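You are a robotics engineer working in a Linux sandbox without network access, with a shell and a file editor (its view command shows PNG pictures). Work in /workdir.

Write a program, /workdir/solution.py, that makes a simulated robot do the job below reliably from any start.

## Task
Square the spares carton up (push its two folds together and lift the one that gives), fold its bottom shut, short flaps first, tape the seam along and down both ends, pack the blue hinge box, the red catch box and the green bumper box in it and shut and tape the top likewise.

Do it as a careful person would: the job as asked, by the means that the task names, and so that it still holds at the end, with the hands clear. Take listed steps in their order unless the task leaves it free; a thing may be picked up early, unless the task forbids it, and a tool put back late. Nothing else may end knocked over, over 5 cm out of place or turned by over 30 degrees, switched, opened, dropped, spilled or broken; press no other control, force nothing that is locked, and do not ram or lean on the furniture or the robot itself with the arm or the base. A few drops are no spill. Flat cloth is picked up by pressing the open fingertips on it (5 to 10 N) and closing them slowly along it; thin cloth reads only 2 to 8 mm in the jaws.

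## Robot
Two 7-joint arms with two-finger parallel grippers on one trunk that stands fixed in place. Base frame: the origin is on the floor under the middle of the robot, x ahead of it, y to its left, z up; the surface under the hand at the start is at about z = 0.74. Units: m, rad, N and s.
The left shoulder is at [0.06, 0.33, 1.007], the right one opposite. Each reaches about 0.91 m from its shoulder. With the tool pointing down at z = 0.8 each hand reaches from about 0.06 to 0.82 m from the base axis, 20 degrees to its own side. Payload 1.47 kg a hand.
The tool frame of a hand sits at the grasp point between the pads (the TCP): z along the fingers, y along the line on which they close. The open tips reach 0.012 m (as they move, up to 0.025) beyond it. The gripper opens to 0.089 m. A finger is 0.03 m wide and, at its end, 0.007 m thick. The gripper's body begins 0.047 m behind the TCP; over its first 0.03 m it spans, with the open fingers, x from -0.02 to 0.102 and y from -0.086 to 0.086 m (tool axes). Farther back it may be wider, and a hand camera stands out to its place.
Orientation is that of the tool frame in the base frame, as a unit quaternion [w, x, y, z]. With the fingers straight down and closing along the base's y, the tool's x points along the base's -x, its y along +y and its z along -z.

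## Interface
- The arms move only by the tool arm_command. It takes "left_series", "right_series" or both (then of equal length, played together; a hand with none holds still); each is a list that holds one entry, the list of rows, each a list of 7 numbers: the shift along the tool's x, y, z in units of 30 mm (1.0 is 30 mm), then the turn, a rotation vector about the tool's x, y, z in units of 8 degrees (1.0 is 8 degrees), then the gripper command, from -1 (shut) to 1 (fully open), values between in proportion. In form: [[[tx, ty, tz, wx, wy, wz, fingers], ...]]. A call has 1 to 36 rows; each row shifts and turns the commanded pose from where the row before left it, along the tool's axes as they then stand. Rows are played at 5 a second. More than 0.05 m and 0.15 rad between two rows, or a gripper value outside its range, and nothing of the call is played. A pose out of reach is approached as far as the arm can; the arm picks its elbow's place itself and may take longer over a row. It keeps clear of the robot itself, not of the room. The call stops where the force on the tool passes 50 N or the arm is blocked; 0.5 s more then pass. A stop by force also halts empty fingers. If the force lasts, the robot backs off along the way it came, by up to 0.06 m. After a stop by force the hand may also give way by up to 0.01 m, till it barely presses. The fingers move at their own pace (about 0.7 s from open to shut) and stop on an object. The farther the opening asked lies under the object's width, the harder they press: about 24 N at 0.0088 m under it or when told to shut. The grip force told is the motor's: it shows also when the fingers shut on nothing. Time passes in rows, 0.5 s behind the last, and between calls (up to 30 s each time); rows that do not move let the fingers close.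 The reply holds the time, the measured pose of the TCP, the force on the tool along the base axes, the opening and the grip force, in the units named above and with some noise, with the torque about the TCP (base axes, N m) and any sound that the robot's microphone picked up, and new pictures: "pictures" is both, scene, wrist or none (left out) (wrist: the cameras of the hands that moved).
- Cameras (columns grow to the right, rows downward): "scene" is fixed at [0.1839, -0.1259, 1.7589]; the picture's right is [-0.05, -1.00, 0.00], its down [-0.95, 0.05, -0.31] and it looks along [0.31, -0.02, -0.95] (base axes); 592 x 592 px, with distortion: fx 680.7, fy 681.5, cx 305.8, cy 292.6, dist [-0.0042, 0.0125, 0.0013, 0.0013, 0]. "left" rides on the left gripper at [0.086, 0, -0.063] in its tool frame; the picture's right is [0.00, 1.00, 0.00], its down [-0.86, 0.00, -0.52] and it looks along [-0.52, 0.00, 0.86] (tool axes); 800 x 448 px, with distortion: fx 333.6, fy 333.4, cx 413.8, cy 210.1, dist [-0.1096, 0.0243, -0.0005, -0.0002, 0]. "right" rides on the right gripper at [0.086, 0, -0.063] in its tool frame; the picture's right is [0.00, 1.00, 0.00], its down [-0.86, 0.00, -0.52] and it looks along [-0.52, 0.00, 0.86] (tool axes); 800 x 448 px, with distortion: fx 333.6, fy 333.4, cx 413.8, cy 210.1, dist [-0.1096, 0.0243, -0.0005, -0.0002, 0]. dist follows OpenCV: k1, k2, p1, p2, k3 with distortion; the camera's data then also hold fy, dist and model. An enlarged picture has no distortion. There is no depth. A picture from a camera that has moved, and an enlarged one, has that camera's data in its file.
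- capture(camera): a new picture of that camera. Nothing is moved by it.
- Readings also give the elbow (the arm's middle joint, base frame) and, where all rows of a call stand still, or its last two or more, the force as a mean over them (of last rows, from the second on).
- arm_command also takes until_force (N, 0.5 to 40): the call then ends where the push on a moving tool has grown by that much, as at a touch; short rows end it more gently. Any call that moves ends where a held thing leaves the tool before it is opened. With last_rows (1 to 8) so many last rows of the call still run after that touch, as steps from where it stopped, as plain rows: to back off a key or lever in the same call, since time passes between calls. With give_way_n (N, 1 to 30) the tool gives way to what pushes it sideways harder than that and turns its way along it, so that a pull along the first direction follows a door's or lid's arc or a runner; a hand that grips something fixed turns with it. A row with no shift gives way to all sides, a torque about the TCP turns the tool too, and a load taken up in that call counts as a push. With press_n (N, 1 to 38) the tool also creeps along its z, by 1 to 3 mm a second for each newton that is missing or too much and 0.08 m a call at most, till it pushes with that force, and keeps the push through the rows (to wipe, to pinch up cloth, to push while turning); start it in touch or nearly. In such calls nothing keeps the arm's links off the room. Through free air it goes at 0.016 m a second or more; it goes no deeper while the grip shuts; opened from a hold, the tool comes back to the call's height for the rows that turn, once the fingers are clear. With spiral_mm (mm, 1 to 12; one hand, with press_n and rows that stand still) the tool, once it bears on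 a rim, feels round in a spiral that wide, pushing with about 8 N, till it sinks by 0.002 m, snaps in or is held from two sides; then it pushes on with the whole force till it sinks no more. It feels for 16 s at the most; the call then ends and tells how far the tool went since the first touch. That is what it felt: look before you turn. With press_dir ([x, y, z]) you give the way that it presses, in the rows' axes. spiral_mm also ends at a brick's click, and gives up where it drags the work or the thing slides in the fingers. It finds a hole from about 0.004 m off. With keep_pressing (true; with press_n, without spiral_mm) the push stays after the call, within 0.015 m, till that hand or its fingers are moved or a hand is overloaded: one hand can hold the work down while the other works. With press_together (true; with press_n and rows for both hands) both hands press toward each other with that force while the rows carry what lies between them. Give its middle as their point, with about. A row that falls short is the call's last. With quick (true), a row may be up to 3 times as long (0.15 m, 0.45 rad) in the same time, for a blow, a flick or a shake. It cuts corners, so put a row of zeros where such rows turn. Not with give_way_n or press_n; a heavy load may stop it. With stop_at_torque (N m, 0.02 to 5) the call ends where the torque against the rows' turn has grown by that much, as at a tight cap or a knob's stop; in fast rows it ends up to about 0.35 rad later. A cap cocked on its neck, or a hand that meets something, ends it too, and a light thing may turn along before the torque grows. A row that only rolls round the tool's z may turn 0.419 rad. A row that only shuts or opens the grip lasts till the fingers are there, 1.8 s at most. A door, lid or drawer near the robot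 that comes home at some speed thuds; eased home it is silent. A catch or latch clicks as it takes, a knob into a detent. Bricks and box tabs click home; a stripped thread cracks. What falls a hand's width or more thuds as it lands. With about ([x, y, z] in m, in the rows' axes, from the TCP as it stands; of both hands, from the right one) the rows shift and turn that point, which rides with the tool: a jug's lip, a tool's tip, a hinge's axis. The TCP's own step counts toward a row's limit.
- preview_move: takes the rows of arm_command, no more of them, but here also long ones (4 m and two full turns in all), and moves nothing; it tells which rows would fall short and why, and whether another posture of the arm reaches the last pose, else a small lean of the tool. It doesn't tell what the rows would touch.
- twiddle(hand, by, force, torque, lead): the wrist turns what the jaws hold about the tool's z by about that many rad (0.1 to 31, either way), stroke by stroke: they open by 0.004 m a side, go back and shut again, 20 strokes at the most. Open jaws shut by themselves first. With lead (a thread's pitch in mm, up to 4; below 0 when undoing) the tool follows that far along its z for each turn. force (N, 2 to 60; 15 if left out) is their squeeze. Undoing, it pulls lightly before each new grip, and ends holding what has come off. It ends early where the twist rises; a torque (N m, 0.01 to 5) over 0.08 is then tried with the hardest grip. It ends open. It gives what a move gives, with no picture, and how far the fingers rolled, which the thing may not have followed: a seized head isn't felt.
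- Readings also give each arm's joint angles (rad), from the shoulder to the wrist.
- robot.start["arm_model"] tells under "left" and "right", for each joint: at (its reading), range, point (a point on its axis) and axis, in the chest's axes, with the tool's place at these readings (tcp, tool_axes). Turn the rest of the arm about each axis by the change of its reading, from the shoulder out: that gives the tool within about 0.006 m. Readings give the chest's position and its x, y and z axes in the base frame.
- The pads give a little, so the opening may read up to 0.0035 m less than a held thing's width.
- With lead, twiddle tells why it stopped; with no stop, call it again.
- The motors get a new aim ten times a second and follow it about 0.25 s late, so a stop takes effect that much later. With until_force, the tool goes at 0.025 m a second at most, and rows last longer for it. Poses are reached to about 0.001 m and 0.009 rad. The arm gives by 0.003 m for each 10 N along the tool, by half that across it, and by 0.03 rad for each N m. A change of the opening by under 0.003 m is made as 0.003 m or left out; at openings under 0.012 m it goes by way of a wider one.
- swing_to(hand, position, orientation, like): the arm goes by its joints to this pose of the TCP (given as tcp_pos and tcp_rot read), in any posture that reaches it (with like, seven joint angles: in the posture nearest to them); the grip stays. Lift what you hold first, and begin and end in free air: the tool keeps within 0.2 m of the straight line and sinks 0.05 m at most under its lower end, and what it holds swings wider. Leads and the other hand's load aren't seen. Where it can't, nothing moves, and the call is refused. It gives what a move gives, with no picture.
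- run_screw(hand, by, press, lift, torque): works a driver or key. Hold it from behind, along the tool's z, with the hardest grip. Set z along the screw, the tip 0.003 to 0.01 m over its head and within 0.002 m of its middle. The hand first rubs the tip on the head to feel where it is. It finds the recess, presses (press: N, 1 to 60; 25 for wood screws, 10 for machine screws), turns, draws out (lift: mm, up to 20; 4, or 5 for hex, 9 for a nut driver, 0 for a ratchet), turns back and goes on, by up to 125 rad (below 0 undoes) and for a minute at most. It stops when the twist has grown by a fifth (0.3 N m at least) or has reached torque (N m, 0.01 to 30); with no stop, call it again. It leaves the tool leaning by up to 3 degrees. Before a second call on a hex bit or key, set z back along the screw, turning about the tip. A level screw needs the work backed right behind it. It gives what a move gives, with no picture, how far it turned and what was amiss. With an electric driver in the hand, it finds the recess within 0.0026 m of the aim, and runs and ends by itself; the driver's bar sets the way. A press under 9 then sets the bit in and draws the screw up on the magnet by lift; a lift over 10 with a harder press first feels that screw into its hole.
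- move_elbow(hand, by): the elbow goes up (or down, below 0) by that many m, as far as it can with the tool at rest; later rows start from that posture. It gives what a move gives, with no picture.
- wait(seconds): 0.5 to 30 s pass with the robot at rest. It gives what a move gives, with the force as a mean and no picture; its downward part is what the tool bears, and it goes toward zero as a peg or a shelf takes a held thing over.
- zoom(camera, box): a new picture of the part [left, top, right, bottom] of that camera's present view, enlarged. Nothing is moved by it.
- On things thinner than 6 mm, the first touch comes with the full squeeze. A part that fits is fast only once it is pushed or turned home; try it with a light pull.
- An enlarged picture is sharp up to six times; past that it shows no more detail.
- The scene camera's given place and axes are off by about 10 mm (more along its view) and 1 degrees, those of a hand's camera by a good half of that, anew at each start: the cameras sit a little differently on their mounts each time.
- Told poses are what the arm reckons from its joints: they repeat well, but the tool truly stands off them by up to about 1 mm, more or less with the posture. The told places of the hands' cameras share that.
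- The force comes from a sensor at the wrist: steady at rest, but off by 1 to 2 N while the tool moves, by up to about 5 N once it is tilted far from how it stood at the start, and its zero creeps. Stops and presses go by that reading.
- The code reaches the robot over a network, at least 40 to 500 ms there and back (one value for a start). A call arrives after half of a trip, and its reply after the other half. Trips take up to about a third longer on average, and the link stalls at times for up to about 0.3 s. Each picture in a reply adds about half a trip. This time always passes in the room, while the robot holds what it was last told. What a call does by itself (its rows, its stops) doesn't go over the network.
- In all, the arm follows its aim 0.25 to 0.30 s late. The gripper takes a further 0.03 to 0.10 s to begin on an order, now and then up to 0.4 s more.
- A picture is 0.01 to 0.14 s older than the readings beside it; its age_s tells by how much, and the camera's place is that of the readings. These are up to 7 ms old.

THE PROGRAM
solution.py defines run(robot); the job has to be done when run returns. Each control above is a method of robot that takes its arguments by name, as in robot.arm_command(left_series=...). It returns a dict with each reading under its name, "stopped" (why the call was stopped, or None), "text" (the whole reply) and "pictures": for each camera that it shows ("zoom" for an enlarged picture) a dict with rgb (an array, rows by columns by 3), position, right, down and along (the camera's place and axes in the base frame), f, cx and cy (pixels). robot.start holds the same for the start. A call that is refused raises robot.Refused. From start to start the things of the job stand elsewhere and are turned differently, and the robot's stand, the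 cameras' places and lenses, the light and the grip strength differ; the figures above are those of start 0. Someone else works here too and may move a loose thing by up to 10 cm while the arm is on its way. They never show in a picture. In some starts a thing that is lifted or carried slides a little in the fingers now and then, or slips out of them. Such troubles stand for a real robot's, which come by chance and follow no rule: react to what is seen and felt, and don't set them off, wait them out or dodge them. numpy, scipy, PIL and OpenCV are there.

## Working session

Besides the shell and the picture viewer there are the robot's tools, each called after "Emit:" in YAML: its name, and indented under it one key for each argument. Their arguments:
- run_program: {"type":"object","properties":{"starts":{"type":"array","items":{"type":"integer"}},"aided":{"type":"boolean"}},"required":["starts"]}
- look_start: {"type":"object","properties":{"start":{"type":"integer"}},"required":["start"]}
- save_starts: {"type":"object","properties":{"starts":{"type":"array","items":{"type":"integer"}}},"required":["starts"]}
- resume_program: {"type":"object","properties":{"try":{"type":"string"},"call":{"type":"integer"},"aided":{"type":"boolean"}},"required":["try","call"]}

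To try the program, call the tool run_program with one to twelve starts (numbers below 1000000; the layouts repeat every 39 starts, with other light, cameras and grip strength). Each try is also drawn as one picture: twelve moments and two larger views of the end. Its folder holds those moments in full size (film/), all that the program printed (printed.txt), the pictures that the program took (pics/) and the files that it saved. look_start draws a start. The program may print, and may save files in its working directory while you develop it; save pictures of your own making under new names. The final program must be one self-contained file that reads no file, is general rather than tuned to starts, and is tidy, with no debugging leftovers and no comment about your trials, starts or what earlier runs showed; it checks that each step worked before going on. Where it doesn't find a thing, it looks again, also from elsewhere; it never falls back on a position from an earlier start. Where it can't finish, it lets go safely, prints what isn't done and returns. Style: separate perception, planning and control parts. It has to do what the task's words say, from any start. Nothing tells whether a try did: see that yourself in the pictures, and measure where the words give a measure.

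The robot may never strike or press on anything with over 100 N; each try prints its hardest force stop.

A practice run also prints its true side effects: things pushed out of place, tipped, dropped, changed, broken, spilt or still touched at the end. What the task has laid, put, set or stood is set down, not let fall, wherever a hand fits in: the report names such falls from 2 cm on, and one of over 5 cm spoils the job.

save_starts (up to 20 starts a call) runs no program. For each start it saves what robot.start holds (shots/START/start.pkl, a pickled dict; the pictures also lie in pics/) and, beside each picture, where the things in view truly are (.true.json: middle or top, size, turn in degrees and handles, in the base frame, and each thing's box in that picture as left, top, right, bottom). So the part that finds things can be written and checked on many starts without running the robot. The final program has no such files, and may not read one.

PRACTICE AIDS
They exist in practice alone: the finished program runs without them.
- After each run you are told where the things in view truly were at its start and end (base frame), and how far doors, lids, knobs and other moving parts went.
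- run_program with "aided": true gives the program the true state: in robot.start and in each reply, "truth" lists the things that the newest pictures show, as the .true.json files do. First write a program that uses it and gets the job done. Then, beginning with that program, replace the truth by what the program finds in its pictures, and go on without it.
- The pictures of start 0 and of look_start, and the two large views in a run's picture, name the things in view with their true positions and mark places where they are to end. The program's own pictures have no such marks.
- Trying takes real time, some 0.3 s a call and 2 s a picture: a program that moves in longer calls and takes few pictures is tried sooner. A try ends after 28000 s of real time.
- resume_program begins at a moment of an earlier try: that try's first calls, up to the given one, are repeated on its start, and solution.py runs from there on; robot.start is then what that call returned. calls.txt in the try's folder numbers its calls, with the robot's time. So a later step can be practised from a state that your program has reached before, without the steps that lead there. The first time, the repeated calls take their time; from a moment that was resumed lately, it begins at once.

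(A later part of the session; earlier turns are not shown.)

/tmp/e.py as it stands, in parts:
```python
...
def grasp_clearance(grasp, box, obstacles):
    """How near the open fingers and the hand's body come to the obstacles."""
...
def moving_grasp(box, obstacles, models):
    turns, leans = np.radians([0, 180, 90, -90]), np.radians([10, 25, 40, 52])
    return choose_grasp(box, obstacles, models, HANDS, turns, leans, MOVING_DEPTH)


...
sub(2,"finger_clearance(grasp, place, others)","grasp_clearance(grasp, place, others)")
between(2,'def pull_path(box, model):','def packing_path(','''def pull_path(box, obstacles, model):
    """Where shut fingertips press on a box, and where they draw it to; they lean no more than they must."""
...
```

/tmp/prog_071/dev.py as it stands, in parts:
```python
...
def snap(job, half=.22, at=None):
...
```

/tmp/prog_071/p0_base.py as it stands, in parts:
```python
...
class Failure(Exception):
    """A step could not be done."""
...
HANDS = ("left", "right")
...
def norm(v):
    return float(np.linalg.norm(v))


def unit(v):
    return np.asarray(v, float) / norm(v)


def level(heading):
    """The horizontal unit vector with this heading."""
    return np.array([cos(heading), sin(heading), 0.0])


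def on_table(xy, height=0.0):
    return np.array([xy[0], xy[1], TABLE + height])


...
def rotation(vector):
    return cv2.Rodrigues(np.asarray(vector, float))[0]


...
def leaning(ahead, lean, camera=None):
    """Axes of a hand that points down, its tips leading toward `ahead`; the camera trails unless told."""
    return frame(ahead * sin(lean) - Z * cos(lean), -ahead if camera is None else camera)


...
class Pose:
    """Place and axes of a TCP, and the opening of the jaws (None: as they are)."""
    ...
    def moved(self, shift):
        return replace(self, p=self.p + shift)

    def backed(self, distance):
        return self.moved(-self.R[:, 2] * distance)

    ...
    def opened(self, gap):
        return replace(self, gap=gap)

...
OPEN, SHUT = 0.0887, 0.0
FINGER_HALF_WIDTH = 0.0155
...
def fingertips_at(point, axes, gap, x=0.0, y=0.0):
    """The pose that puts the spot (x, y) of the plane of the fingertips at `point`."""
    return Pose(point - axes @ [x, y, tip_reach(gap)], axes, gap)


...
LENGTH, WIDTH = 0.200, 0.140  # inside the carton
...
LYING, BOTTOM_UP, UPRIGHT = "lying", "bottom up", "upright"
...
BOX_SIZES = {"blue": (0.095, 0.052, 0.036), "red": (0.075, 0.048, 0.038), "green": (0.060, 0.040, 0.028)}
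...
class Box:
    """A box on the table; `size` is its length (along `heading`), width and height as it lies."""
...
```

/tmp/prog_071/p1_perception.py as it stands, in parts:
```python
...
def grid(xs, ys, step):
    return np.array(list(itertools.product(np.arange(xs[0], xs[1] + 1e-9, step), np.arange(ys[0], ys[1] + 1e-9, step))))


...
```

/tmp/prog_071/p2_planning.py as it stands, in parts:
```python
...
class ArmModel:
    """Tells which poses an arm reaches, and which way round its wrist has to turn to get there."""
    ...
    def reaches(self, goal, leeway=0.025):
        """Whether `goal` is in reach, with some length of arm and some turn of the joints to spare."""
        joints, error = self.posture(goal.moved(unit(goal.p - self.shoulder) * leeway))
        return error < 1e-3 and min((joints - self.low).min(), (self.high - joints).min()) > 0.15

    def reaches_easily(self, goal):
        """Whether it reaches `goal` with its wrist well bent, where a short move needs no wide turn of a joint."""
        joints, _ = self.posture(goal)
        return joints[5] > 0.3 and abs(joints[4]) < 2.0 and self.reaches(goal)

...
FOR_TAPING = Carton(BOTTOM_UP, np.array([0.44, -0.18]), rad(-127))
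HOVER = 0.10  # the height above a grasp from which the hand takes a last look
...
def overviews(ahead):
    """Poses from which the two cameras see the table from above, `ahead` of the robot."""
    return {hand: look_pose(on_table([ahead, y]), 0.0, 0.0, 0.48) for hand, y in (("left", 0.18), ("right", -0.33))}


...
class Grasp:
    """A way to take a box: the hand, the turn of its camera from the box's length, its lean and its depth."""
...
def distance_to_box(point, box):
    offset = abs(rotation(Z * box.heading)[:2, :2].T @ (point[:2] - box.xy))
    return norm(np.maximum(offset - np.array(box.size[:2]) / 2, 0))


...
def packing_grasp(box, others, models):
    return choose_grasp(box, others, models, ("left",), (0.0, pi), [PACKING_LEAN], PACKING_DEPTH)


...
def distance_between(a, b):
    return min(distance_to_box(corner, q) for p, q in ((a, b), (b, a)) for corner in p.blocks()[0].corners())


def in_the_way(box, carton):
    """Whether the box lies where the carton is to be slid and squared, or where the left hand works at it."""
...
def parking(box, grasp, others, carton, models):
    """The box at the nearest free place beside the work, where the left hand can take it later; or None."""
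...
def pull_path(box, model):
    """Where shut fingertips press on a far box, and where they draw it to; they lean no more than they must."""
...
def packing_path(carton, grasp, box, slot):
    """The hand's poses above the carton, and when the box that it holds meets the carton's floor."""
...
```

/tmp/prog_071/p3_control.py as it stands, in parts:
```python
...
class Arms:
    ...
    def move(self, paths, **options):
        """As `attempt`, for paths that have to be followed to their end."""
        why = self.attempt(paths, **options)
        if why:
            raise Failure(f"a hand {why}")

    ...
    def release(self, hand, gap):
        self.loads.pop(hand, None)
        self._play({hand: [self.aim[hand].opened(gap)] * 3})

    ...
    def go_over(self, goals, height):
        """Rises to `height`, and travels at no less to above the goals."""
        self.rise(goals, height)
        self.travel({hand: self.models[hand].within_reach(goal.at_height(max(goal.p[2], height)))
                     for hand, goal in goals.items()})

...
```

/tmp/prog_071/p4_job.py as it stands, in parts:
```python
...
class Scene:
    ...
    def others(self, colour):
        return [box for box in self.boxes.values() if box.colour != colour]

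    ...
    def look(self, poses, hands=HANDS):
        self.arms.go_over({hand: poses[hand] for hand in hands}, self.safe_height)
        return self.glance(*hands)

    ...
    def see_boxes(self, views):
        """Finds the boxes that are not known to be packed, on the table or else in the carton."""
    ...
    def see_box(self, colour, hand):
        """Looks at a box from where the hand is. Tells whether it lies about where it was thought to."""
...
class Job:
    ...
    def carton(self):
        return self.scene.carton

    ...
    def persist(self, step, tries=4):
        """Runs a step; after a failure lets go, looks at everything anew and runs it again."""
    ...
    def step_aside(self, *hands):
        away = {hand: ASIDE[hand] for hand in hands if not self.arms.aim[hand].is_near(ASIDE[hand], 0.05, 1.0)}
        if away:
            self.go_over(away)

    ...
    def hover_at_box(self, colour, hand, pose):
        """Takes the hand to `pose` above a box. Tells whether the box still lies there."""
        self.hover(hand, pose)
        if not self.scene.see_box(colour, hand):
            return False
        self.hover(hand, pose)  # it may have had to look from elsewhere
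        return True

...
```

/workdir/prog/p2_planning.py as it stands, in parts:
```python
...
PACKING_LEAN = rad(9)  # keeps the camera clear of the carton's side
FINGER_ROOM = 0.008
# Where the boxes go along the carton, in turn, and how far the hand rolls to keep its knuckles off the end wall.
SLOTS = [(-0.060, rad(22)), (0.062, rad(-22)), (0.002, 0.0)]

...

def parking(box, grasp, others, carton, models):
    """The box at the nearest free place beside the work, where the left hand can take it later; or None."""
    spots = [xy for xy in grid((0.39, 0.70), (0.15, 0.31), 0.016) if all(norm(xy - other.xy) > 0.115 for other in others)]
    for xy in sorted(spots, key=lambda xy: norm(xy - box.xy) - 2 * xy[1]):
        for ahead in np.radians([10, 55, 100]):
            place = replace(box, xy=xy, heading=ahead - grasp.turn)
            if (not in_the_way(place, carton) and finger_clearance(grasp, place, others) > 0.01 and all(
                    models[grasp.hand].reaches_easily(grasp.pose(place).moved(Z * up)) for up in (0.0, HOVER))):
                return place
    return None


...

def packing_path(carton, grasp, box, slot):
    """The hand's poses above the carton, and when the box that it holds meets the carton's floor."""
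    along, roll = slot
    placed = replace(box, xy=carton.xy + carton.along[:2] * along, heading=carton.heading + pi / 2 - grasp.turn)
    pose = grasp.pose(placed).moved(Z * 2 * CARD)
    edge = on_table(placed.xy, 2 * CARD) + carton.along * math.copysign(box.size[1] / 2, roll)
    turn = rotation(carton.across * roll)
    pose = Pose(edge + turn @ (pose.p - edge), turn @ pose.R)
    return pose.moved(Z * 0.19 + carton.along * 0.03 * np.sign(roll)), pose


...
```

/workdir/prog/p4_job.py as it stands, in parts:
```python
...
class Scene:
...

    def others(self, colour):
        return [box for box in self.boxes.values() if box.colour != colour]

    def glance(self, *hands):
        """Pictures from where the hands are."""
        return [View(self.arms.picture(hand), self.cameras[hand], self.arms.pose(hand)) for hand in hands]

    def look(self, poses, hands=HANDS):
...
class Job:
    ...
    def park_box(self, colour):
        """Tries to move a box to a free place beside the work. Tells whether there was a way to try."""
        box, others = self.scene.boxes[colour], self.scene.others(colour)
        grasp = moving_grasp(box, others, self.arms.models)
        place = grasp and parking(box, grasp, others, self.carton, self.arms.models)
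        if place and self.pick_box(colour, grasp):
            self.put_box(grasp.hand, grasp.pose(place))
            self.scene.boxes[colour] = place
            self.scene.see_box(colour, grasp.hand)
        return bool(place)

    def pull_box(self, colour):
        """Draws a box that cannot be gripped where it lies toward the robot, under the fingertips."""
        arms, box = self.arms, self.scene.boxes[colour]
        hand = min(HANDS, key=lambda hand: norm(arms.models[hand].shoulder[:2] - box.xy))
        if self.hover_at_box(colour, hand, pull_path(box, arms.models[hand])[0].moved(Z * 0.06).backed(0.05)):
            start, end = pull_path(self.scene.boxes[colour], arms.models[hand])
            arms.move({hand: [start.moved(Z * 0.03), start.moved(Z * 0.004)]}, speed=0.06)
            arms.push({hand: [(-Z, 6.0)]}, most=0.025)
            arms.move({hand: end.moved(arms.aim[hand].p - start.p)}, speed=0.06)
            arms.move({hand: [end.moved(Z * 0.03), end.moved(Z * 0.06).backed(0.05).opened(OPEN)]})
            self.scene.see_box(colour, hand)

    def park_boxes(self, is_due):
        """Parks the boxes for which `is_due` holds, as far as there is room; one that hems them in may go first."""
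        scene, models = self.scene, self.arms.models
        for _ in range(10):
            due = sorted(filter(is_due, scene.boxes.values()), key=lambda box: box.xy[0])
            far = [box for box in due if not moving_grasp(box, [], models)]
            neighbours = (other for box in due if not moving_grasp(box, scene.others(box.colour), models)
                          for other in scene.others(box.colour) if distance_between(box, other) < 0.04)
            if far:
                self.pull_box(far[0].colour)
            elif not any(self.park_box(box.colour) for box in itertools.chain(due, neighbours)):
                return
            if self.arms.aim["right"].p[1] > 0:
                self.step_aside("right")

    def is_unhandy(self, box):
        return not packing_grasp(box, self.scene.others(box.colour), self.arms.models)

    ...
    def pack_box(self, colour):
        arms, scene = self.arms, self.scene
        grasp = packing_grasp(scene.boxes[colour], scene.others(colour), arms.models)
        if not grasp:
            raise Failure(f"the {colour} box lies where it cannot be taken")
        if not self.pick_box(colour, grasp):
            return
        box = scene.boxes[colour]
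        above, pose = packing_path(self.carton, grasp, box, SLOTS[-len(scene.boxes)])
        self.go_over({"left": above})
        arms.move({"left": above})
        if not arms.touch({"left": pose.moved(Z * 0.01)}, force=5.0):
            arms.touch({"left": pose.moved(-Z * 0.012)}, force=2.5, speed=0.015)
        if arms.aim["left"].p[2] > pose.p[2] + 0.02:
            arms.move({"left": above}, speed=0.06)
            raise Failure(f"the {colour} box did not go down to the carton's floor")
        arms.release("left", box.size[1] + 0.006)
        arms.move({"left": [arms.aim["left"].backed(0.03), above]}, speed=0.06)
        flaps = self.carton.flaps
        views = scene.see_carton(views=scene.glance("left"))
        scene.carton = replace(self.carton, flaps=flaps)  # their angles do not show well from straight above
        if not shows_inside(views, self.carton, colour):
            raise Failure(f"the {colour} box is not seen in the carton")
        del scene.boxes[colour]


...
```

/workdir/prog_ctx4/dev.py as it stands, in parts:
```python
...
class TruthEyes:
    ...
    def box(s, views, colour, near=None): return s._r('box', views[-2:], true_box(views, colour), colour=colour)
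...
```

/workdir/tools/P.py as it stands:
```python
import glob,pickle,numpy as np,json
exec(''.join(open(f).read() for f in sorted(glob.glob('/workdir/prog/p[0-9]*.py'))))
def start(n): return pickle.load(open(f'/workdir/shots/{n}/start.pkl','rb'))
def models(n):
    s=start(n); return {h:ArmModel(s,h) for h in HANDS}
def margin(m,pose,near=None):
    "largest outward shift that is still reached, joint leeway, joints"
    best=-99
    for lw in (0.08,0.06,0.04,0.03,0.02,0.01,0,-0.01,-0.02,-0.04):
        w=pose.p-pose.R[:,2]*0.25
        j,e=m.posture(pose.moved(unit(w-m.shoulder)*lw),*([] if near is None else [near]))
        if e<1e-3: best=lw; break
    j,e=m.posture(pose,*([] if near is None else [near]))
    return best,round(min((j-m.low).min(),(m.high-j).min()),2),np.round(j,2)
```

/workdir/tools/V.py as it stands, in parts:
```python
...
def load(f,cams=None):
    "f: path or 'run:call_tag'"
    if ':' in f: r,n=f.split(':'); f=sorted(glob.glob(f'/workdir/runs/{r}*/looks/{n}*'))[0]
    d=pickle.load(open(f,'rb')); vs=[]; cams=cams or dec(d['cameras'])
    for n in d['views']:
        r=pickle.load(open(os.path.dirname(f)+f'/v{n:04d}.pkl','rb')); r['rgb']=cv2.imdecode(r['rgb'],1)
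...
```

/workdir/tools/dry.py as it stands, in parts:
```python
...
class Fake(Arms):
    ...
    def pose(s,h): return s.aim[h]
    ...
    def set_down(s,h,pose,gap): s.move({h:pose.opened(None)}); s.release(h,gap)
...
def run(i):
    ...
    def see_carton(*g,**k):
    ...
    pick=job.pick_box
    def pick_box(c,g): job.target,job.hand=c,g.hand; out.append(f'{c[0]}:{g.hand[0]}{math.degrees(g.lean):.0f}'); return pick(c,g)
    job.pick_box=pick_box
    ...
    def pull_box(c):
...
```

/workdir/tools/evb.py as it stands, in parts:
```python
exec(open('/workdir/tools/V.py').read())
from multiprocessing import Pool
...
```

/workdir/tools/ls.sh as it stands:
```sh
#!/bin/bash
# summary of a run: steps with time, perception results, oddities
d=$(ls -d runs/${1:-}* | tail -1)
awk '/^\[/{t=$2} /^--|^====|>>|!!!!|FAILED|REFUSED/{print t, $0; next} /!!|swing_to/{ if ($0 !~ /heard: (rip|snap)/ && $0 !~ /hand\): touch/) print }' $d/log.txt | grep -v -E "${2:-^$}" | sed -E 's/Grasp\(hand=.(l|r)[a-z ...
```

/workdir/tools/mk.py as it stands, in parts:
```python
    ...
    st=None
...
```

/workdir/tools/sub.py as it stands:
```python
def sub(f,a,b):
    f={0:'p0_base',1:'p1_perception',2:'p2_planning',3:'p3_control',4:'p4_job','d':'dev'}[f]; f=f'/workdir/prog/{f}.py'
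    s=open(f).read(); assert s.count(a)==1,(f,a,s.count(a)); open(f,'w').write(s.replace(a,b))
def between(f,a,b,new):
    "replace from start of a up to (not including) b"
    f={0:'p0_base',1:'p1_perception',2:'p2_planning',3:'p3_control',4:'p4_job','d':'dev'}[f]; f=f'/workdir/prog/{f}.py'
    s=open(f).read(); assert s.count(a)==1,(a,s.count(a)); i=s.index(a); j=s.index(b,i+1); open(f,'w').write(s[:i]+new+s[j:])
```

```bash
cd /workdir; cat >> /tmp/e.py <<'EOF'
sub(2,'''FINGER_ROOM = 0.008
''','''FINGER_ROOM = 0.008
CLEAR_SPOT = np.array([0.52, 0.22])  # boxes that cannot be gripped where they lie are drawn toward it
''')
sub(4,'''    def others(self, colour):
        return [box for box in self.boxes.values() if box.colour != colour]
''','''    def others(self, colour):
        return [box for box in self.boxes.values() if box.colour != colour]

    def obstacles(self, colour=None):
        """What a hand has to keep clear of: the carton once it stands, and the boxes of any other colour than this."""
        return [room_taken(self.carton)] * (self.carton.stance == UPRIGHT) + (self.others(colour) if colour else [])
''')
sub(4,'''        box, others = self.scene.boxes[colour], self.scene.others(colour)
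        grasp = moving_grasp(box, others, self.arms.models)
        place = grasp and parking(box, grasp, others, self.carton, self.arms.models)''','''        box, obstacles = self.scene.boxes[colour], self.scene.obstacles(colour)
        grasp = moving_grasp(box, obstacles, self.arms.models)
        place = grasp and parking(box, grasp, obstacles, self.carton, self.arms.models)''')
between(4,'    def pull_box(self, colour):','            arms.move({hand: [start.moved(Z * 0.03)','''    def pull_box(self, colour):
        """Draws a box that cannot be gripped where it lies along under the fingertips; one on end falls flat."""
        arms, scene = self.arms, self.scene
        hand = min(HANDS, key=lambda hand: norm(arms.models[hand].shoulder[:2] - scene.boxes[colour].xy))
        start, _ = pull_path(scene.boxes[colour], scene.obstacles(), arms.models[hand])
        if self.hover_at_box(colour, hand, start.moved(Z * 0.06).backed(0.05)):
            start, end = pull_path(scene.boxes[colour], scene.obstacles(), arms.models[hand])
''')
sub(4,'''            arms.move({hand: [end.moved(Z * 0.03), end.moved(Z * 0.06).backed(0.05).opened(OPEN)]})
            self.scene.see_box(colour, hand)''','''            arms.move({hand: [end.moved(Z * 0.03), end.moved(Z * 0.06).backed(0.05).opened(OPEN)]})
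            scene.see_box(colour, hand)''')
between(4,'            far = [box for box in due if','            elif not any(self.park_box','''            stuck = [box for box in due if not moving_grasp(box, scene.obstacles(), models)]
            neighbours = (other for box in due if not moving_grasp(box, scene.obstacles(box.colour), models)
                          for other in scene.others(box.colour) if distance_between(box, other) < 0.04)
            if stuck:
                self.pull_box(stuck[0].colour)
''')
sub(4,"return not packing_grasp(box, self.scene.others(box.colour), self.arms.models)","return not packing_grasp(box, self.scene.obstacles(box.colour), self.arms.models)")
sub(4,"grasp = packing_grasp(scene.boxes[colour], scene.others(colour), arms.models)","grasp = packing_grasp(scene.boxes[colour], scene.obstacles(colour), arms.models)")
between(2,'def parking(box, grasp, others, carton, models):','def pull_path(','''def parking(box, grasp, obstacles, carton, models):
    """The box at the nearest free place beside the work, where the left hand can take it later; or None."""
    spots = [xy for xy in grid((0.39, 0.70), (0.15, 0.31), 0.016) if all(norm(xy - o.xy) > 0.115 for o in obstacles)]
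    for xy in sorted(spots, key=lambda xy: norm(xy - box.xy) - 2 * xy[1]):
        for ahead in np.radians([10, 55, 100]):
            place = replace(box, xy=xy, heading=ahead - grasp.turn)
            if (not in_the_way(place, carton) and grasp_clearance(grasp, place, obstacles) > 0.01 and all(
                    models[grasp.hand].reaches_easily(grasp.pose(place).moved(Z * up)) for up in (0.0, HOVER))):
                return place
    return None


''')
EOF
python3 /tmp/e.py && python3 tools/mk.py final && cat tools/dry.py | head -60; cat > /tmp/t.py <<'EOF'
exec(open('/workdir/tools/V.py').read())
st=pickle.load(open('/workdir/shots/0/start.pkl','rb')); M={h:ArmModel(st,h) for h in HANDS}
c=replace(FOR_TAPING,stance=UPRIGHT); O=[room_taken(c)]; rng=np.random.default_rng(0)
inner=Box('card',c.xy,c.heading,(LENGTH+.007,WIDTH+.007,.1))
for y in np.arange(.12,-.41,-.04):
    o=''
    for x in np.arange(.34,.75,.04):
        b=Box('blue',np.array([x,y]),rng.uniform(0,pi),BOX_SIZES['blue'])
        if distance_between(b,inner)<.002 or distance_to_box(b.xy,inner)<.03: o+=' ## '; continue
        if packing_grasp(b,O,M): o+=' P  '; continue
        g=moving_grasp(b,O,M)
        if g: o+=f"{g.hand[0]}{math.degrees(g.lean):.0f}"+(' ' if parking(b,g,O,c,M) else '!'); continue
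        hand=min(HANDS, key=lambda hand: norm(M[hand].shoulder[:2] - b.xy))
        try: pull_path(b,O,M[hand]); o+='pull'
        except Failure: o+=' XX '
    print('%5.2f'%y,o,flush=True)
EOF
time python3 /tmp/t.py
```

```text
< truncated: earlier output is in /tmp/bash_jobs.1000/a013964e6a4a/stdout >
)
import sys
def f3(v, n=2): return '(' + ','.join(('%.' + str(n) + 'f') % x for x in v) + ')'
L=pickle.load(open('/workdir/out/layouts.pkl','rb'))
def outline(p):
    g=p.gap/2; t=tip_reach(p.gap); k=np.interp(p.gap,[0,.043,.055,.0887],[.05,.0695,.074,.086])
    P=[(x,s*(g+y),z) for s in(-1,1) for x in(-.0155,.0155) for y,z in((0,t),(.0075,t),(.0135,t-.02))]
    P+=[(x,s*k,-.05) for s in(-1,1) for x in(-.0155,.0155)]+[(x,s*.051,z) for s in(-1,0,1) for x,z in((-.02,-.047),(.028,-.047),(-.038,-.1),(.036,-.1),(-.038,-.15),(.036,-.15))]
    P+=[(x,s*.012,-b) for s in(-1,1) for x,b in((.094,.066),(.106,.086),(.086,.098),(.073,.077),(-.055,.08),(-.055,.116))]
    P+=[(.045*cos(a),.045*sin(a),-b) for a in np.arange(0,6.2,.785) for b in(.18,.24)]
    return p.p+np.array(P)@p.R.T
def dist(P,b):
    return np.linalg.norm(np.maximum(abs((P-b.middle)@b.axes)-b.half,0),axis=1).min()
class Fake(Arms):
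    def __init__(s,st,job):
        s.robot=None; s.models={h:ArmModel(type('R',(),{'start':st}).start,h) for h in HANDS}; s.readings=dict(st)
        s.aim={h:Arms.pose(s,h) for h in HANDS}; s.q={h:Arms.joints(s,h) for h in HANDS}; s.loads={}; s.job=job; s.notes={}; s.rows=0
    def pose(s,h): return s.aim[h]
    def joints(s,h): return s.q[h]
    def forces(s): return {h:np.zeros(3) for h in HANDS}
    def wait(s,t): pass
    def push(s,*a,**k): pass
    def touch(s,paths,**k): s.move(paths); return False
    def set_down(s,h,pose,gap): s.move({h:pose.opened(None)}); s.release(h,gap)
    def grip(s,h,w): s.loads[h]=w; s.aim[h]=s.aim[h].opened(w); return True
    def swing(s,h,goal):
        s.q[h],e=s.models[h].posture(goal); s.aim[h]=goal.opened(s.aim[h].gap if goal.gap is None else goal.gap); s.note('swing '+h,-1)
        if e>.002: s.note('SWING FAIL '+h,-e)
    def note(s,what,v):
        fr=[f.name for f in traceback.extract_stack() if f.name in vars(Job) or f.name in vars(Scene)]
        k=what+' '+'>'.join([f for f in fr if f not in('go_over','__init__')][-2:]); s.notes[k]=min(s.notes.get(k,9),v)
    def _play(s,paths,**o):
        n=len(next(iter(paths.values())))
        for i in range(n):
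            s.rows+=1
            for h in paths:
                p=paths[h][i]; p=p.opened(s.aim[h].gap if p.gap is None else p.gap)
                q,e=s.models[h].solve(p,s.q[h],6)
                if e>.002: q,e=s.models[h].solve(p,q,30)
                s.q[h]=q; s.aim[h]=p
                if e>.003:
                    s.note('REACH '+h,-e)
                    if e>.02 or i==n-1:
                        s.aim[h]=s.models[h].chain(q)[0].opened(p.gap); return TOO_FAR
            O={h:outline(s.aim[h]) for h in HANDS}
            d=np.linalg.norm(O['left'][:,None]-O['right'][None],axis=2).min()
            if d<.04: s.note('hands',d)
            for h in paths:
                for b in s.job.scene.boxes.values():
                    if b.colour!=s.job.target or h!=s.job.hand:
                        d=dist(O[h],b.blocks()[0])
                        if d<.008: s.note(f'box {b.colour} {h}',d)
                if O[h][:,2].min()<TABLE-.002: s.note('table '+h,O[h][:,2].min()-TABLE)
                if s.job.leaf is not None:
                    P=(O[h]-s.job.leaf[0])@rotation(Z*s.job.leaf[1]); 
                    d=np.maximum(np.maximum(abs(P[:,0])-.21,P[:,2]-.133),(-P[:,1]-.0965+(P[:,2]+.133)*.364)*.94).min()
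                    if d<.02: s.note('leaflet '+h,d)
        return None
import traceback
 0.12  P   P   P   P   P   P   P   P   P   P   P  
 0.08  P   P   P   P   P   P   P   P   P   P  l10 
 0.04 r10 l40 l25 l25  P   P   P   P   P  r25 l25 
-0.00 r40 l52 l52 pullr40  P   P   P   P  l10 r25 
-0.04 pullpull ##  ##  ##  XX  P   P   P  r10 r25 
-0.08 pull ##  ##  ##  ##  ##  XX pulll10 r10 l40 
-0.12 pull ##  ##  ##  ##  ##  ##  XX r10 r10 l40 
-0.16  ##  ##  ##  ##  ##  ##  ##  XX r10 r10 r10 
-0.20  ##  ##  ##  ##  ##  ##  ##  XX r10 r10 r10 
-0.24  ##  ##  ##  ##  ## pullpullpullpullr10 r10 
-0.28  ##  ##  ##  ##  ## pullpullr10 r10 r10 r10 
Still running in the background as job /tmp/bash_jobs.1000/a013964e6a4a (pid 11023).
```

```bash
cd /workdir; kill -- -$(cat /tmp/bash_jobs.1000/a013964e6a4a/pid); cat > /tmp/e.py <<'EOF'
exec(open('/workdir/tools/sub.py').read())
between(2,'def pull_path(box, obstacles, model):','def packing_path(','''def pull_path(box, obstacles, model):
    """Where shut fingertips press on a box, and where they draw it to; they lean no more than they must."""
    def toward(xy):
        return unit(on_table(xy) - on_table(box.xy))
    away = [-toward(obstacle.xy) for obstacle in obstacles]
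    for way, back, lean in itertools.product([toward(CLEAR_SPOT)] + away, [toward(model.shoulder)] + away, range(10, 61, 10)):
        start = fingertips_at(on_table(box.xy, box.size[2]) - back * 0.004, leaning(-back, rad(lean), -back), SHUT,
                              x=-FINGER_HALF_WIDTH)
        end = start.moved(way * 0.15)
        if (box.xy[0] + way[0] * 0.15 > NEAREST_SAFE and model.reaches(start) and model.reaches(end)
                and all(hand_clearance(start.moved(way * gone), obstacles) > 0.003 for gone in (0.0, 0.05, 0.1, 0.15))):
            return start, end
    raise Failure(f"the {box.colour} box lies out of reach")


''')
sub(2,'''CLEAR_SPOT = np.array([0.52, 0.22])  # boxes that cannot be gripped where they lie are drawn toward it
''','''CLEAR_SPOT = np.array([0.52, 0.22])  # boxes that cannot be gripped where they lie are drawn toward it
NEAREST_SAFE = 0.37  # the table's edge may be anywhere nearer to the robot than this
''')
EOF
python3 /tmp/e.py; sed -n '60,200p' tools/dry.py | grep -n -E 'others|finger_clear|pull' ; grep -n '^-- pack' runs/071_start11[789]/log.txt | head; cat > exp/e40.py <<'EOF'

def experiment(job):
    """puts the blue box on end, and the red one next to the carton; then packs"""
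    arms, sc = job.arms, job.scene
    job.step_aside('right')
    b = sc.boxes['blue']
    turn = 0.0 if cos(b.heading - rad(45)) > 0 else pi
    g = Grasp('left', turn, rad(45), 0.024)
    assert job.pick_box('blue', g)
    p = arms.aim['left']; c = on_table(b.xy, 0.018 + 0.05); ahead = level(b.heading + turn); ax = np.cross(Z, ahead)
    tgt = on_table([0.50, 0.10], 0.0475 + 0.05)
    path = [Pose(c + (tgt - c) * s + rotation(ax * rad(90) * s) @ (p.p - c), rotation(ax * rad(90) * s) @ p.R) for s in np.linspace(0, 1, 7)]
    arms.move({'left': path}, speed=.1)
    arms.move({'left': path[-1].moved(-Z * .04)})
    arms.set_down('left', path[-1].moved(-Z * .05), 0.075)
    arms.move({'left': [arms.aim['left'].backed(0.06), arms.aim['left'].backed(0.06).moved(Z * .1)]})
    job.taken_from.clear()
    r = sc.boxes['red']; g = moving_grasp(r, sc.obstacles('red'), arms.models)
    assert job.pick_box('red', g)
    c = job.carton
    drop = replace(r, xy=(on_table(c.xy) - c.along * 0.15)[:2], heading=rad(100) - g.turn)
    pose = g.pose(drop).moved(Z * .13).opened(None)
    job.go_over({g.hand: pose}); arms.move({g.hand: pose}); arms.release(g.hand, .08); job.taken_from.clear()
    sc.see_boxes(sc.see_carton() + sc.look(overviews(0.62)))
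    snap(job, .35)
    job.persist(job.pack)
    snap(job)
EOF
```

```text
18:    pull=job.pull_box
19:    def pull_box(c):
20:        out.append('PULL '+c); job.target=c; job.hand=min(HANDS,key=lambda h:norm(a.models[h].shoulder[:2]-sc.boxes[c].xy)); pull(c); s,e=pull_path(sc.boxes[c],a.models[job.hand]); sc.boxes[c]=replace(sc.boxes[c],xy=sc.boxes[c].xy+(e.p-s.p)[:2])
21:    job.pull_box=pull_box
28:            g=packing_grasp(sc.boxes[k],sc.others(k),a.models)
runs/071_start117/log.txt:297:-- pack @265
runs/071_start117/log.txt:311:-- pack_box blue @275
runs/071_start117/log.txt:336:-- pack @293
runs/071_start117/log.txt:340:-- pack_box blue @294
runs/071_start117/log.txt:362:-- pack_box red @311
runs/071_start117/log.txt:391:-- pack_box green @334
runs/071_start118/log.txt:262:-- pack @237
runs/071_start118/log.txt:276:-- pack_box blue @247
runs/071_start118/log.txt:298:-- pack_box red @264
runs/071_start118/log.txt:327:-- pack_box green @287
```

```bash
cd /workdir; sed -i 's/pull_path(sc.boxes\[c\],a.models/pull_path(sc.boxes[c],sc.obstacles(),a.models/; s/sc.others(k)/sc.obstacles(k)/' tools/dry.py; python3 tools/mk.py -s 071_start117:275 -x exp/e40.py
```

```text
built 2252
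```

Emit:
resume_program:
  try: "071_start117"
  call: 275
  aided: true

```text
start 117: the program ran to its end; ended at 612 s after 10 calls; force stops 0; side effects: none; picture: runs/072_start117/film.png
truly, at the start (base frame, m): spares carton middle [0.454, -0.173, 0.742], turned 161.0 degrees; blue hinge box middle [0.481, 0.006, 0.758], turned -152.0 degrees; spares carton inside top [0.468, -0.13, 0.813], turned 161.0 degrees; red catch box middle [0.578, 0.165, 0.759], turned 147.0 degrees; green bumper box middle [0.65, -0.047, 0.754], turned 19.0 degrees; spares carton left top flap middle [0.456, -0.26, 0.748], turned to 0.0 degrees (shut 90.0, open 0.0); spares carton left wall middle [0.482, -0.182, 0.748], turned to 2.0 degrees (shut 90.0, open 0.0); spares carton front top flap middle [0.426, -0.254, 0.742], turned to 0.0 degrees (shut 90.0, open 0.0); spares carton back top flap middle [0.293, -0.209, 0.751], turned to 0.0 degrees (shut 90.0, open 0.0); spares carton back wall middle [0.321, -0.127, 0.751], turned to 178.0 degrees (shut 90.0, open 0.0); spares carton left bottom flap middle [0.509, -0.104, 0.748], turned to 0.0 degrees (shut 90.0, open 0.0); spares carton front bottom flap middle [0.481, -0.091, 0.742], turned to 0.0 degrees (shut 90.0, open 0.0); spares carton back bottom flap middle [0.349, -0.046, 0.751], turned to 0.0 degrees (shut 90.0, open 0.0)
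truly, at the end (base frame, m): spares carton middle [0.511, -0.229, 0.792], turned -129.0 degrees; blue hinge box middle [0.473, 0.118, 0.758], turned -124.0 degrees; spares carton inside top [0.455, -0.184, 0.748], turned -129.0 degrees; red catch box middle [0.614, 0.31, 0.759], turned -170.0 degrees; green bumper box middle [0.691, 0.214, 0.754], turned 100.0 degrees; spares carton right top flap middle [0.389, -0.266, 0.875], turned to -0.1 degrees (shut 90.0, open 0.0); spares carton left top flap middle [0.516, -0.107, 0.875], turned to 0.0 degrees (shut 90.0, open 0.0); spares carton left wall middle [0.516, -0.107, 0.793], turned to 87.4 degrees (shut 90.0, open 0.0); spares carton left bottom flap middle [0.495, -0.135, 0.746], turned to 89.9 degrees (shut 90.0, open 0.0); spares carton front top flap middle [0.532, -0.246, 0.866], turned to -50.2 degrees (shut 90.0, open 0.0); spares carton back top flap middle [0.373, -0.126, 0.866], turned to -50.9 degrees (shut 90.0, open 0.0); spares carton back wall middle [0.395, -0.144, 0.793], turned to 92.6 degrees (shut 90.0, open 0.0); spares carton right wall middle [0.389, -0.266, 0.793], turned to 87.4 degrees (shut 90.0, open 0.0); spares carton back bottom flap middle [0.423, -0.166, 0.742], turned to 89.9 degrees (shut 90.0, open 0.0); spares carton front bottom flap middle [0.483, -0.206, 0.742], turned to 90.2 degrees (shut 90.0, open 0.0); spares carton right bottom flap middle [0.41, -0.237, 0.746], turned to 89.9 degrees (shut 90.0, open 0.0)
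truly, parts that move: spares carton left top flap turns from 90 (shut) to 0 (open) degrees: 0 at the start, 0 to 0 on the way, 0 at the end; spares carton left wall turns from 90 (shut) to 0 (open) degrees: 2 at the start, 2 to 134.7 on the way, 87.4 at the end; spares carton front top flap turns from 90 (shut) to 0 (open) degrees: 0 at the start, -87.6 to 1.7 on the way, -50.2 at the end; spares carton back top flap turns from 90 (shut) to 0 (open) degrees: 0 at the start, -88.6 to 3.5 on the way, -50.9 at the end; spares carton back wall turns from 90 (shut) to 0 (open) degrees: 178 at the start, 45.3 to 178 on the way, 92.6 at the end; spares carton left bottom flap turns from 90 (shut) to 0 (open) degrees: 0 at the start, 0 to 143.6 on the way, 89.9 at the end; spares carton front bottom flap turns from 90 (shut) to 0 (open) degrees: 0 at the start, -0.1 to 90.3 on the way, 90.2 at the end; spares carton back bottom flap turns from 90 (shut) to 0 (open) degrees: 0 at the start, 0 to 90.4 on the way, 89.9 at the end
FAILED Failure('a hand lost what it held') experiment>move
```

```bash
cd /workdir; python3 tools/mk.py -s 071_start117:294 -x exp/e40.py
```

```text
built 2252
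```

Emit:
resume_program:
  try: "071_start117"
  call: 294
  aided: true

```text
start 117: the program ran to its end; ended at 654 s after 18 calls; force stops 0; side effects: spares hinge box was dropped, not set down; blue hinge box was let fall 21 cm into its place; picture: runs/073_start117/film.png
truly, at the start (base frame, m): spares carton middle [0.454, -0.173, 0.742], turned 161.0 degrees; blue hinge box middle [0.481, 0.006, 0.758], turned -152.0 degrees; spares carton inside top [0.468, -0.13, 0.813], turned 161.0 degrees; red catch box middle [0.578, 0.165, 0.759], turned 147.0 degrees; green bumper box middle [0.65, -0.047, 0.754], turned 19.0 degrees; spares carton left top flap middle [0.456, -0.26, 0.748], turned to 0.0 degrees (shut 90.0, open 0.0); spares carton left wall middle [0.482, -0.182, 0.748], turned to 2.0 degrees (shut 90.0, open 0.0); spares carton front top flap middle [0.426, -0.254, 0.742], turned to 0.0 degrees (shut 90.0, open 0.0); spares carton back top flap middle [0.293, -0.209, 0.751], turned to 0.0 degrees (shut 90.0, open 0.0); spares carton back wall middle [0.321, -0.127, 0.751], turned to 178.0 degrees (shut 90.0, open 0.0); spares carton left bottom flap middle [0.509, -0.104, 0.748], turned to 0.0 degrees (shut 90.0, open 0.0); spares carton front bottom flap middle [0.481, -0.091, 0.742], turned to 0.0 degrees (shut 90.0, open 0.0); spares carton back bottom flap middle [0.349, -0.046, 0.751], turned to 0.0 degrees (shut 90.0, open 0.0)
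truly, at the end (base frame, m): spares carton middle [0.506, -0.235, 0.792], turned -129.0 degrees; blue hinge box middle [0.456, -0.184, 0.764], turned 140.0 degrees; spares carton inside top [0.449, -0.191, 0.748], turned -129.0 degrees; red catch box middle [0.614, 0.31, 0.759], turned -170.0 degrees; green bumper box middle [0.691, 0.214, 0.754], turned 100.0 degrees; spares carton right top flap middle [0.384, -0.273, 0.875], turned to -0.0 degrees (shut 90.0, open 0.0); spares carton front top flap middle [0.527, -0.252, 0.866], turned to -50.1 degrees (shut 90.0, open 0.0); spares carton back top flap middle [0.368, -0.134, 0.866], turned to -50.8 degrees (shut 90.0, open 0.0); spares carton right wall middle [0.384, -0.273, 0.793], turned to 87.4 degrees (shut 90.0, open 0.0); spares carton left top flap middle [0.511, -0.113, 0.875], turned to -0.0 degrees (shut 90.0, open 0.0); spares carton back wall middle [0.389, -0.151, 0.793], turned to 92.6 degrees (shut 90.0, open 0.0); spares carton right bottom flap middle [0.405, -0.244, 0.746], turned to 89.8 degrees (shut 90.0, open 0.0); spares carton front bottom flap middle [0.478, -0.213, 0.742], turned to 90.1 degrees (shut 90.0, open 0.0); spares carton left wall middle [0.511, -0.113, 0.792], turned to 87.4 degrees (shut 90.0, open 0.0); spares carton back bottom flap middle [0.417, -0.173, 0.742], turned to 89.9 degrees (shut 90.0, open 0.0); spares carton left bottom flap middle [0.49, -0.142, 0.746], turned to 89.8 degrees (shut 90.0, open 0.0)
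truly, parts that move: spares carton left top flap turns from 90 (shut) to 0 (open) degrees: 0 at the start, 0 to 0 on the way, -0 at the end; spares carton left wall turns from 90 (shut) to 0 (open) degrees: 2 at the start, 2 to 87.4 on the way, 87.4 at the end; spares carton front top flap turns from 90 (shut) to 0 (open) degrees: 0 at the start, -50.2 to 0 on the way, -50.1 at the end; spares carton back top flap turns from 90 (shut) to 0 (open) degrees: 0 at the start, -50.9 to 0 on the way, -50.8 at the end; spares carton back wall turns from 90 (shut) to 0 (open) degrees: 178 at the start, 92.6 to 178 on the way, 92.6 at the end; spares carton left bottom flap turns from 90 (shut) to 0 (open) degrees: 0 at the start, 0 to 89.9 on the way, 89.8 at the end; spares carton front bottom flap turns from 90 (shut) to 0 (open) degrees: 0 at the start, 0 to 90.2 on the way, 90.1 at the end; spares carton back bottom flap turns from 90 (shut) to 0 (open) degrees: 0 at the start, 0 to 89.9 on the way, 89.9 at the end
FAILED Failure('the blue box was nowhere to be seen') experiment>pick_box>hover_at_box>see_box>search
```

```bash
cd /workdir; tools/ls.sh 073 'bring_carton|shows_inside' | cut -c1-170 | head -70
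```

```text
 -- pick_box blue l t0.0 l0.78 @294
[295] 637s swing_to |l F(-0.5,-0.5,-0.7) lq(0.13,-0.41,0.38,2.55,-0.83,0.74,1.64) el(-0.01,0.32,1.29)
639s   >> find_box_again[1] blue (0.4764,0.2151) h32.2 s=0.00 ERR (20.4,399.1) h72.2 0.0s
639s   >> find_box[1] None s=0.00 0.0s
[300] 644s swing_to |l F(-0.5,-1.1,-0.7) lq(0.10,-0.17,0.22,1.98,-0.18,0.82,0.41) el(0.06,0.32,1.30)
[302] 647s swing_to |r F(0.0,-0.2,-0.2) rq(0.02,-0.26,-0.02,2.08,-0.00,0.79,0.00) el(0.04,-0.33,1.30)
648s   >> find_box[2] None s=0.00 0.0s
650s   >> find_box[2] None s=0.00 0.0s
654s   >> find_box[2] None s=0.00 0.0s
654s FAILED Failure('the blue box was nowhere to be seen') in experiment>pick_box>hover_at_box>see_box>search
```

```bash
cd /workdir; grep -A3 '^-- pack_box' runs/071_start125/log.txt | grep -E 'pack_box|>>' | cut -c1-100;  grep -A8 '^-- pack_box' runs/071_start125/log.txt | grep -E '>>' | cut -c1-100; n=$(grep -m1 '^-- pack_box' runs/071_start125/log.txt | sed 's/.*@//'); echo $n; python3 tools/mk.py -s 071_start125:$n -x exp/e40.py
```

```text
-- pack_box blue @253
-- pack_box red @270
-- pack_box green @293
  >> find_box_again[1] blue (0.4717,0.3079) h-125.0 s=0.84 ERR (1.7,-1.1) h-0.0 0.0s
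  >> find_box_again[1] blue (0.4715,0.3084) h-126.2 s=0.62 ERR (1.5,-0.6) h-1.2 0.0s
  >> find_box_again[1] red (0.7135,0.2106) h119.0 s=0.88 ERR (-0.5,-2.4) h0.0 0.0s
  >> find_box_again[1] red (0.7135,0.2094) h119.6 s=0.62 ERR (-0.5,-3.6) h0.6 0.0s
  >> find_box_again[1] green (0.6453,0.3079) h-169.2 s=0.85 ERR (1.3,-2.1) h0.8 0.0s
  >> find_box_again[1] green (0.6456,0.3074) h-169.7 s=0.64 ERR (1.6,-2.6) h0.3 0.0s
253
built 2252
```

Emit:
resume_program:
  try: "071_start125"
  call: 253
  aided: true

```text
start 125: the program ran to its end; ended at 711 s after 60 calls; force stops 0; side effects: spares catch box was dropped, not set down; red catch box was let fall 12 cm into its place; picture: runs/074_start125/film.png
truly, at the start (base frame, m): spares carton middle [0.643, -0.171, 0.742], turned -94.0 degrees; blue hinge box middle [0.463, 0.015, 0.758], turned -164.0 degrees; spares carton inside top [0.598, -0.169, 0.813], turned -94.0 degrees; red catch box middle [0.714, 0.213, 0.759], turned -61.0 degrees; green bumper box middle [0.654, 0.016, 0.754], turned -41.0 degrees; spares carton back bottom flap middle [0.548, -0.306, 0.751], turned to 0.0 degrees (shut 90.0, open 0.0); spares carton right bottom flap middle [0.55, -0.336, 0.744], turned to -0.0 degrees (shut 90.0, open 0.0); spares carton front bottom flap middle [0.557, -0.166, 0.742], turned to 0.0 degrees (shut 90.0, open 0.0); spares carton left bottom flap middle [0.562, -0.136, 0.748], turned to 0.0 degrees (shut 90.0, open 0.0); spares carton back wall middle [0.634, -0.311, 0.751], turned to 178.0 degrees (shut 90.0, open 0.0); spares carton left wall middle [0.645, -0.141, 0.748], turned to 2.0 degrees (shut 90.0, open 0.0)
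truly, at the end (base frame, m): spares carton middle [0.511, -0.23, 0.792], turned -128.0 degrees; blue hinge box middle [0.501, 0.1, 0.787], turned 144.0 degrees; spares carton inside top [0.455, -0.185, 0.748], turned -128.0 degrees; red catch box middle [0.549, -0.071, 0.759], turned 10.0 degrees; green bumper box middle [0.644, 0.31, 0.754], turned 10.0 degrees; spares carton front top flap middle [0.533, -0.247, 0.866], turned to -50.7 degrees (shut 90.0, open 0.0); spares carton right top flap middle [0.39, -0.268, 0.875], turned to -0.0 degrees (shut 90.0, open 0.0); spares carton left top flap middle [0.516, -0.108, 0.875], turned to 0.1 degrees (shut 90.0, open 0.0); spares carton right wall middle [0.39, -0.267, 0.792], turned to 87.4 degrees (shut 90.0, open 0.0); spares carton back top flap middle [0.373, -0.128, 0.866], turned to -50.7 degrees (shut 90.0, open 0.0); red tape gun middle [0.613, -0.497, 0.769], turned 25.0 degrees; spares carton left wall middle [0.516, -0.108, 0.792], turned to 87.4 degrees (shut 90.0, open 0.0); spares carton front bottom flap middle [0.483, -0.208, 0.742], turned to 90.2 degrees (shut 90.0, open 0.0); spares carton back wall middle [0.395, -0.145, 0.792], turned to 92.6 degrees (shut 90.0, open 0.0); spares carton right bottom flap middle [0.411, -0.239, 0.746], turned to 89.9 degrees (shut 90.0, open 0.0); spares carton left bottom flap middle [0.496, -0.137, 0.746], turned to 89.9 degrees (shut 90.0, open 0.0)
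truly, parts that move: spares carton back bottom flap turns from 90 (shut) to 0 (open) degrees: 0 at the start, 0 to 90.3 on the way, 90 at the end; spares carton right bottom flap turns from 90 (shut) to 0 (open) degrees: -0 at the start, -0 to 143.4 on the way, 89.9 at the end; spares carton front bottom flap turns from 90 (shut) to 0 (open) degrees: 0 at the start, 0 to 90.3 on the way, 90.2 at the end; spares carton left bottom flap turns from 90 (shut) to 0 (open) degrees: 0 at the start, 0 to 149.8 on the way, 89.9 at the end; spares carton back wall turns from 90 (shut) to 0 (open) degrees: 178 at the start, 45.7 to 178 on the way, 92.6 at the end; spares carton left wall turns from 90 (shut) to 0 (open) degrees: 2 at the start, 2 to 134.3 on the way, 87.4 at the end; spares carton back top flap turns from 90 (shut) to 0 (open) degrees: 0 at the start, -88.4 to 2.8 on the way, -50.7 at the end; spares carton front top flap turns from 90 (shut) to 0 (open) degrees: 0 at the start, -88.4 to 1.8 on the way, -50.7 at the end
retry @287 the red box lies out of reach | pack>park_boxes>pull_box>pull_path
retry @294 the red box lies out of reach | pack>park_boxes>pull_box>pull_path
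retry @304 the red box lies out of reach | pack>park_boxes>pull_box>pull_path
retry @311 the red box lies out of reach | pack>park_boxes>pull_box>pull_path
FAILED Failure('the red box lies out of reach') experiment>pack>park_boxes>pull_box>pull_path
```

```bash
cd /workdir; tools/ls.sh 074 'bring_carton|shows_inside' | cut -c1-170 | head -70
```

```text
 -- pick_box blue l t3.14 l0.78 @253
558s   >> find_box_again[1] blue (0.4723,0.3087) h-125.2 s=0.93 ERR (2.3,-0.3) h-0.2 0.0s
562s   >> find_box_again[1] blue (0.4720,0.3085) h-125.1 s=0.95 ERR (2.0,-0.5) h-0.1 0.0s
576s -- pick_box red Grasp(hand='left', turn=-1.57, lean=0.174, depth=0.024) @266
582s   >> find_box_again[1] red (0.7161,0.2111) h119.5 s=0.81 ERR (2.1,-1.9) h0.5 0.0s
586s   >> find_box_again[1] red (0.7165,0.2110) h119.3 s=0.60 ERR (2.5,-2.0) h0.3 0.0s
[279] 597s x3 |l F(0.1,0.2,-0.3) !! heard: thud
602s   >> find_carton[2] upright (0.4543,-0.1884) h-128.4 a92.8 (-50,-0,-50,-1,88,105,110,96) s=0.79 ERR (-0.4,1.4) h-0.2 a0.7 true(-51,-0,-51,0) 2.2s
608s   >> find_box[4] blue (0.5021,0.0998) h142.2 ON SIDE s=0.61 ERR (1.1,-0.2) h-1.8 1.4s
608s   >> find_box[4] blue (0.5021,0.0998) h142.2 ON SIDE s=0.61 ERR (1.1,-0.2) h-1.8 1.2s
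608s   >> find_box[4] red (0.5504,-0.0719) h11.2 s=0.90 ERR (1.4,-0.9) h1.2 2.1s
608s   >> find_box[4] red (0.5504,-0.0719) h11.2 s=0.90 ERR (1.4,-0.9) h1.2 2.2s
608s   >> find_box[4] green (0.6447,0.3069) h15.3 s=0.59 ERR (0.7,-3.1) h5.3 1.2s
608s   >> find_box[4] green (0.6447,0.3069) h15.3 s=0.59 ERR (0.7,-3.1) h5.3 1.1s
608s -- pack @287
608s -- park_boxes @287
608s -- pull_box red @287
608s !!!! RETRY Failure('the red box lies out of reach') pack>park_boxes>pull_box>pull_path
608s -- let_go @288
628s   >> find_carton[2] upright (0.4544,-0.1884) h-128.4 a92.5 (-50,0,-50,-0,88,105,110,96) s=0.79 ERR (-0.4,1.5) h-0.1 a0.4 true(-51,-0,-51,0) 2.0s
634s   >> find_box[4] blue (0.5021,0.0999) h142.3 ON SIDE s=0.61 ERR (1.1,-0.1) h-1.7 1.8s
634s   >> find_box[4] blue (0.5021,0.0999) h142.3 ON SIDE s=0.61 ERR (1.1,-0.1) h-1.7 1.8s
634s   >> find_box[4] red (0.5501,-0.0724) h190.4 s=0.90 ERR (1.1,-1.4) h0.4 3.7s
634s   >> find_box[4] red (0.5501,-0.0724) h190.4 s=0.90 ERR (1.1,-1.4) h0.4 3.4s
634s   >> find_box[4] green (0.6459,0.3067) h7.4 s=0.68 ERR (1.9,-3.3) h-2.6 1.4s
634s   >> find_box[4] green (0.6459,0.3067) h7.4 s=0.68 ERR (1.9,-3.3) h-2.6 1.3s
634s -- pack @294
634s -- park_boxes @294
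634s -- pull_box red @294
634s !!!! RETRY Failure('the red box lies out of reach') pack>park_boxes>pull_box>pull_path
634s -- let_go @295
657s   >> find_carton[2] upright (0.4545,-0.1884) h-128.4 a92.5 (-50,0,-51,-1,88,105,110,95) s=0.79 ERR (-0.5,1.5) h-0.1 a0.4 true(-51,-0,-51,0) 1.9s
663s   >> find_box[4] blue (0.5022,0.0999) h141.8 ON SIDE s=0.61 ERR (1.2,-0.1) h-2.2 1.2s
663s   >> find_box[4] blue (0.5022,0.0999) h141.8 ON SIDE s=0.61 ERR (1.2,-0.1) h-2.2 1.0s
663s   >> find_box[4] red (0.5503,-0.0720) h190.4 s=0.91 ERR (1.3,-1.0) h0.4 2.7s
663s   >> find_box[4] red (0.5503,-0.0720) h190.4 s=0.91 ERR (1.3,-1.0) h0.4 2.8s
663s   >> find_box[4] green (0.6436,0.3048) h18.7 s=0.51 ERR (-0.4,-5.2) h8.7 1.2s
663s   >> find_box[4] green (0.6436,0.3048) h18.7 s=0.51 ERR (-0.4,-5.2) h8.7 1.1s
675s   >> find_box[2] green (0.6460,0.3066) h8.9 s=0.67 ERR (2.0,-3.4) h-1.1 1.6s
675s -- pack @304
675s -- park_boxes @304
675s -- pull_box red @304
675s !!!! RETRY Failure('the red box lies out of reach') pack>park_boxes>pull_box>pull_path
675s -- let_go @305
687s   >> find_carton[2] upright (0.4546,-0.1882) h-128.4 a92.5 (-50,-0,-50,-0,88,105,110,95) s=0.79 ERR (-0.7,1.4) h-0.1 a0.4 true(-51,-0,-51,0) 1.8s
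693s   >> find_box[4] blue (0.5022,0.1000) h142.4 ON SIDE s=0.61 ERR (1.2,-0.0) h-1.6 1.7s
693s   >> find_box[4] blue (0.5022,0.1000) h142.4 ON SIDE s=0.61 ERR (1.2,-0.0) h-1.6 1.7s
693s   >> find_box[4] red (0.5503,-0.0722) h10.7 s=0.90 ERR (1.3,-1.2) h0.7 4.0s
693s   >> find_box[4] red (0.5503,-0.0722) h10.7 s=0.90 ERR (1.3,-1.2) h0.7 3.6s
693s   >> find_box[4] green (0.6462,0.3046) h4.7 s=0.67 ERR (2.2,-5.4) h-5.3 1.0s
693s   >> find_box[4] green (0.6462,0.3046) h4.7 s=0.67 ERR (2.2,-5.4) h-5.3 0.9s
693s -- pack @311
693s -- park_boxes @311
693s -- pull_box red @311
693s !!!! RETRY Failure('the red box lies out of reach') pack>park_boxes>pull_box>pull_path
693s -- let_go @312
693s FAILED Failure('the red box lies out of reach') in experiment>pack>park_boxes>pull_box>pull_path
```

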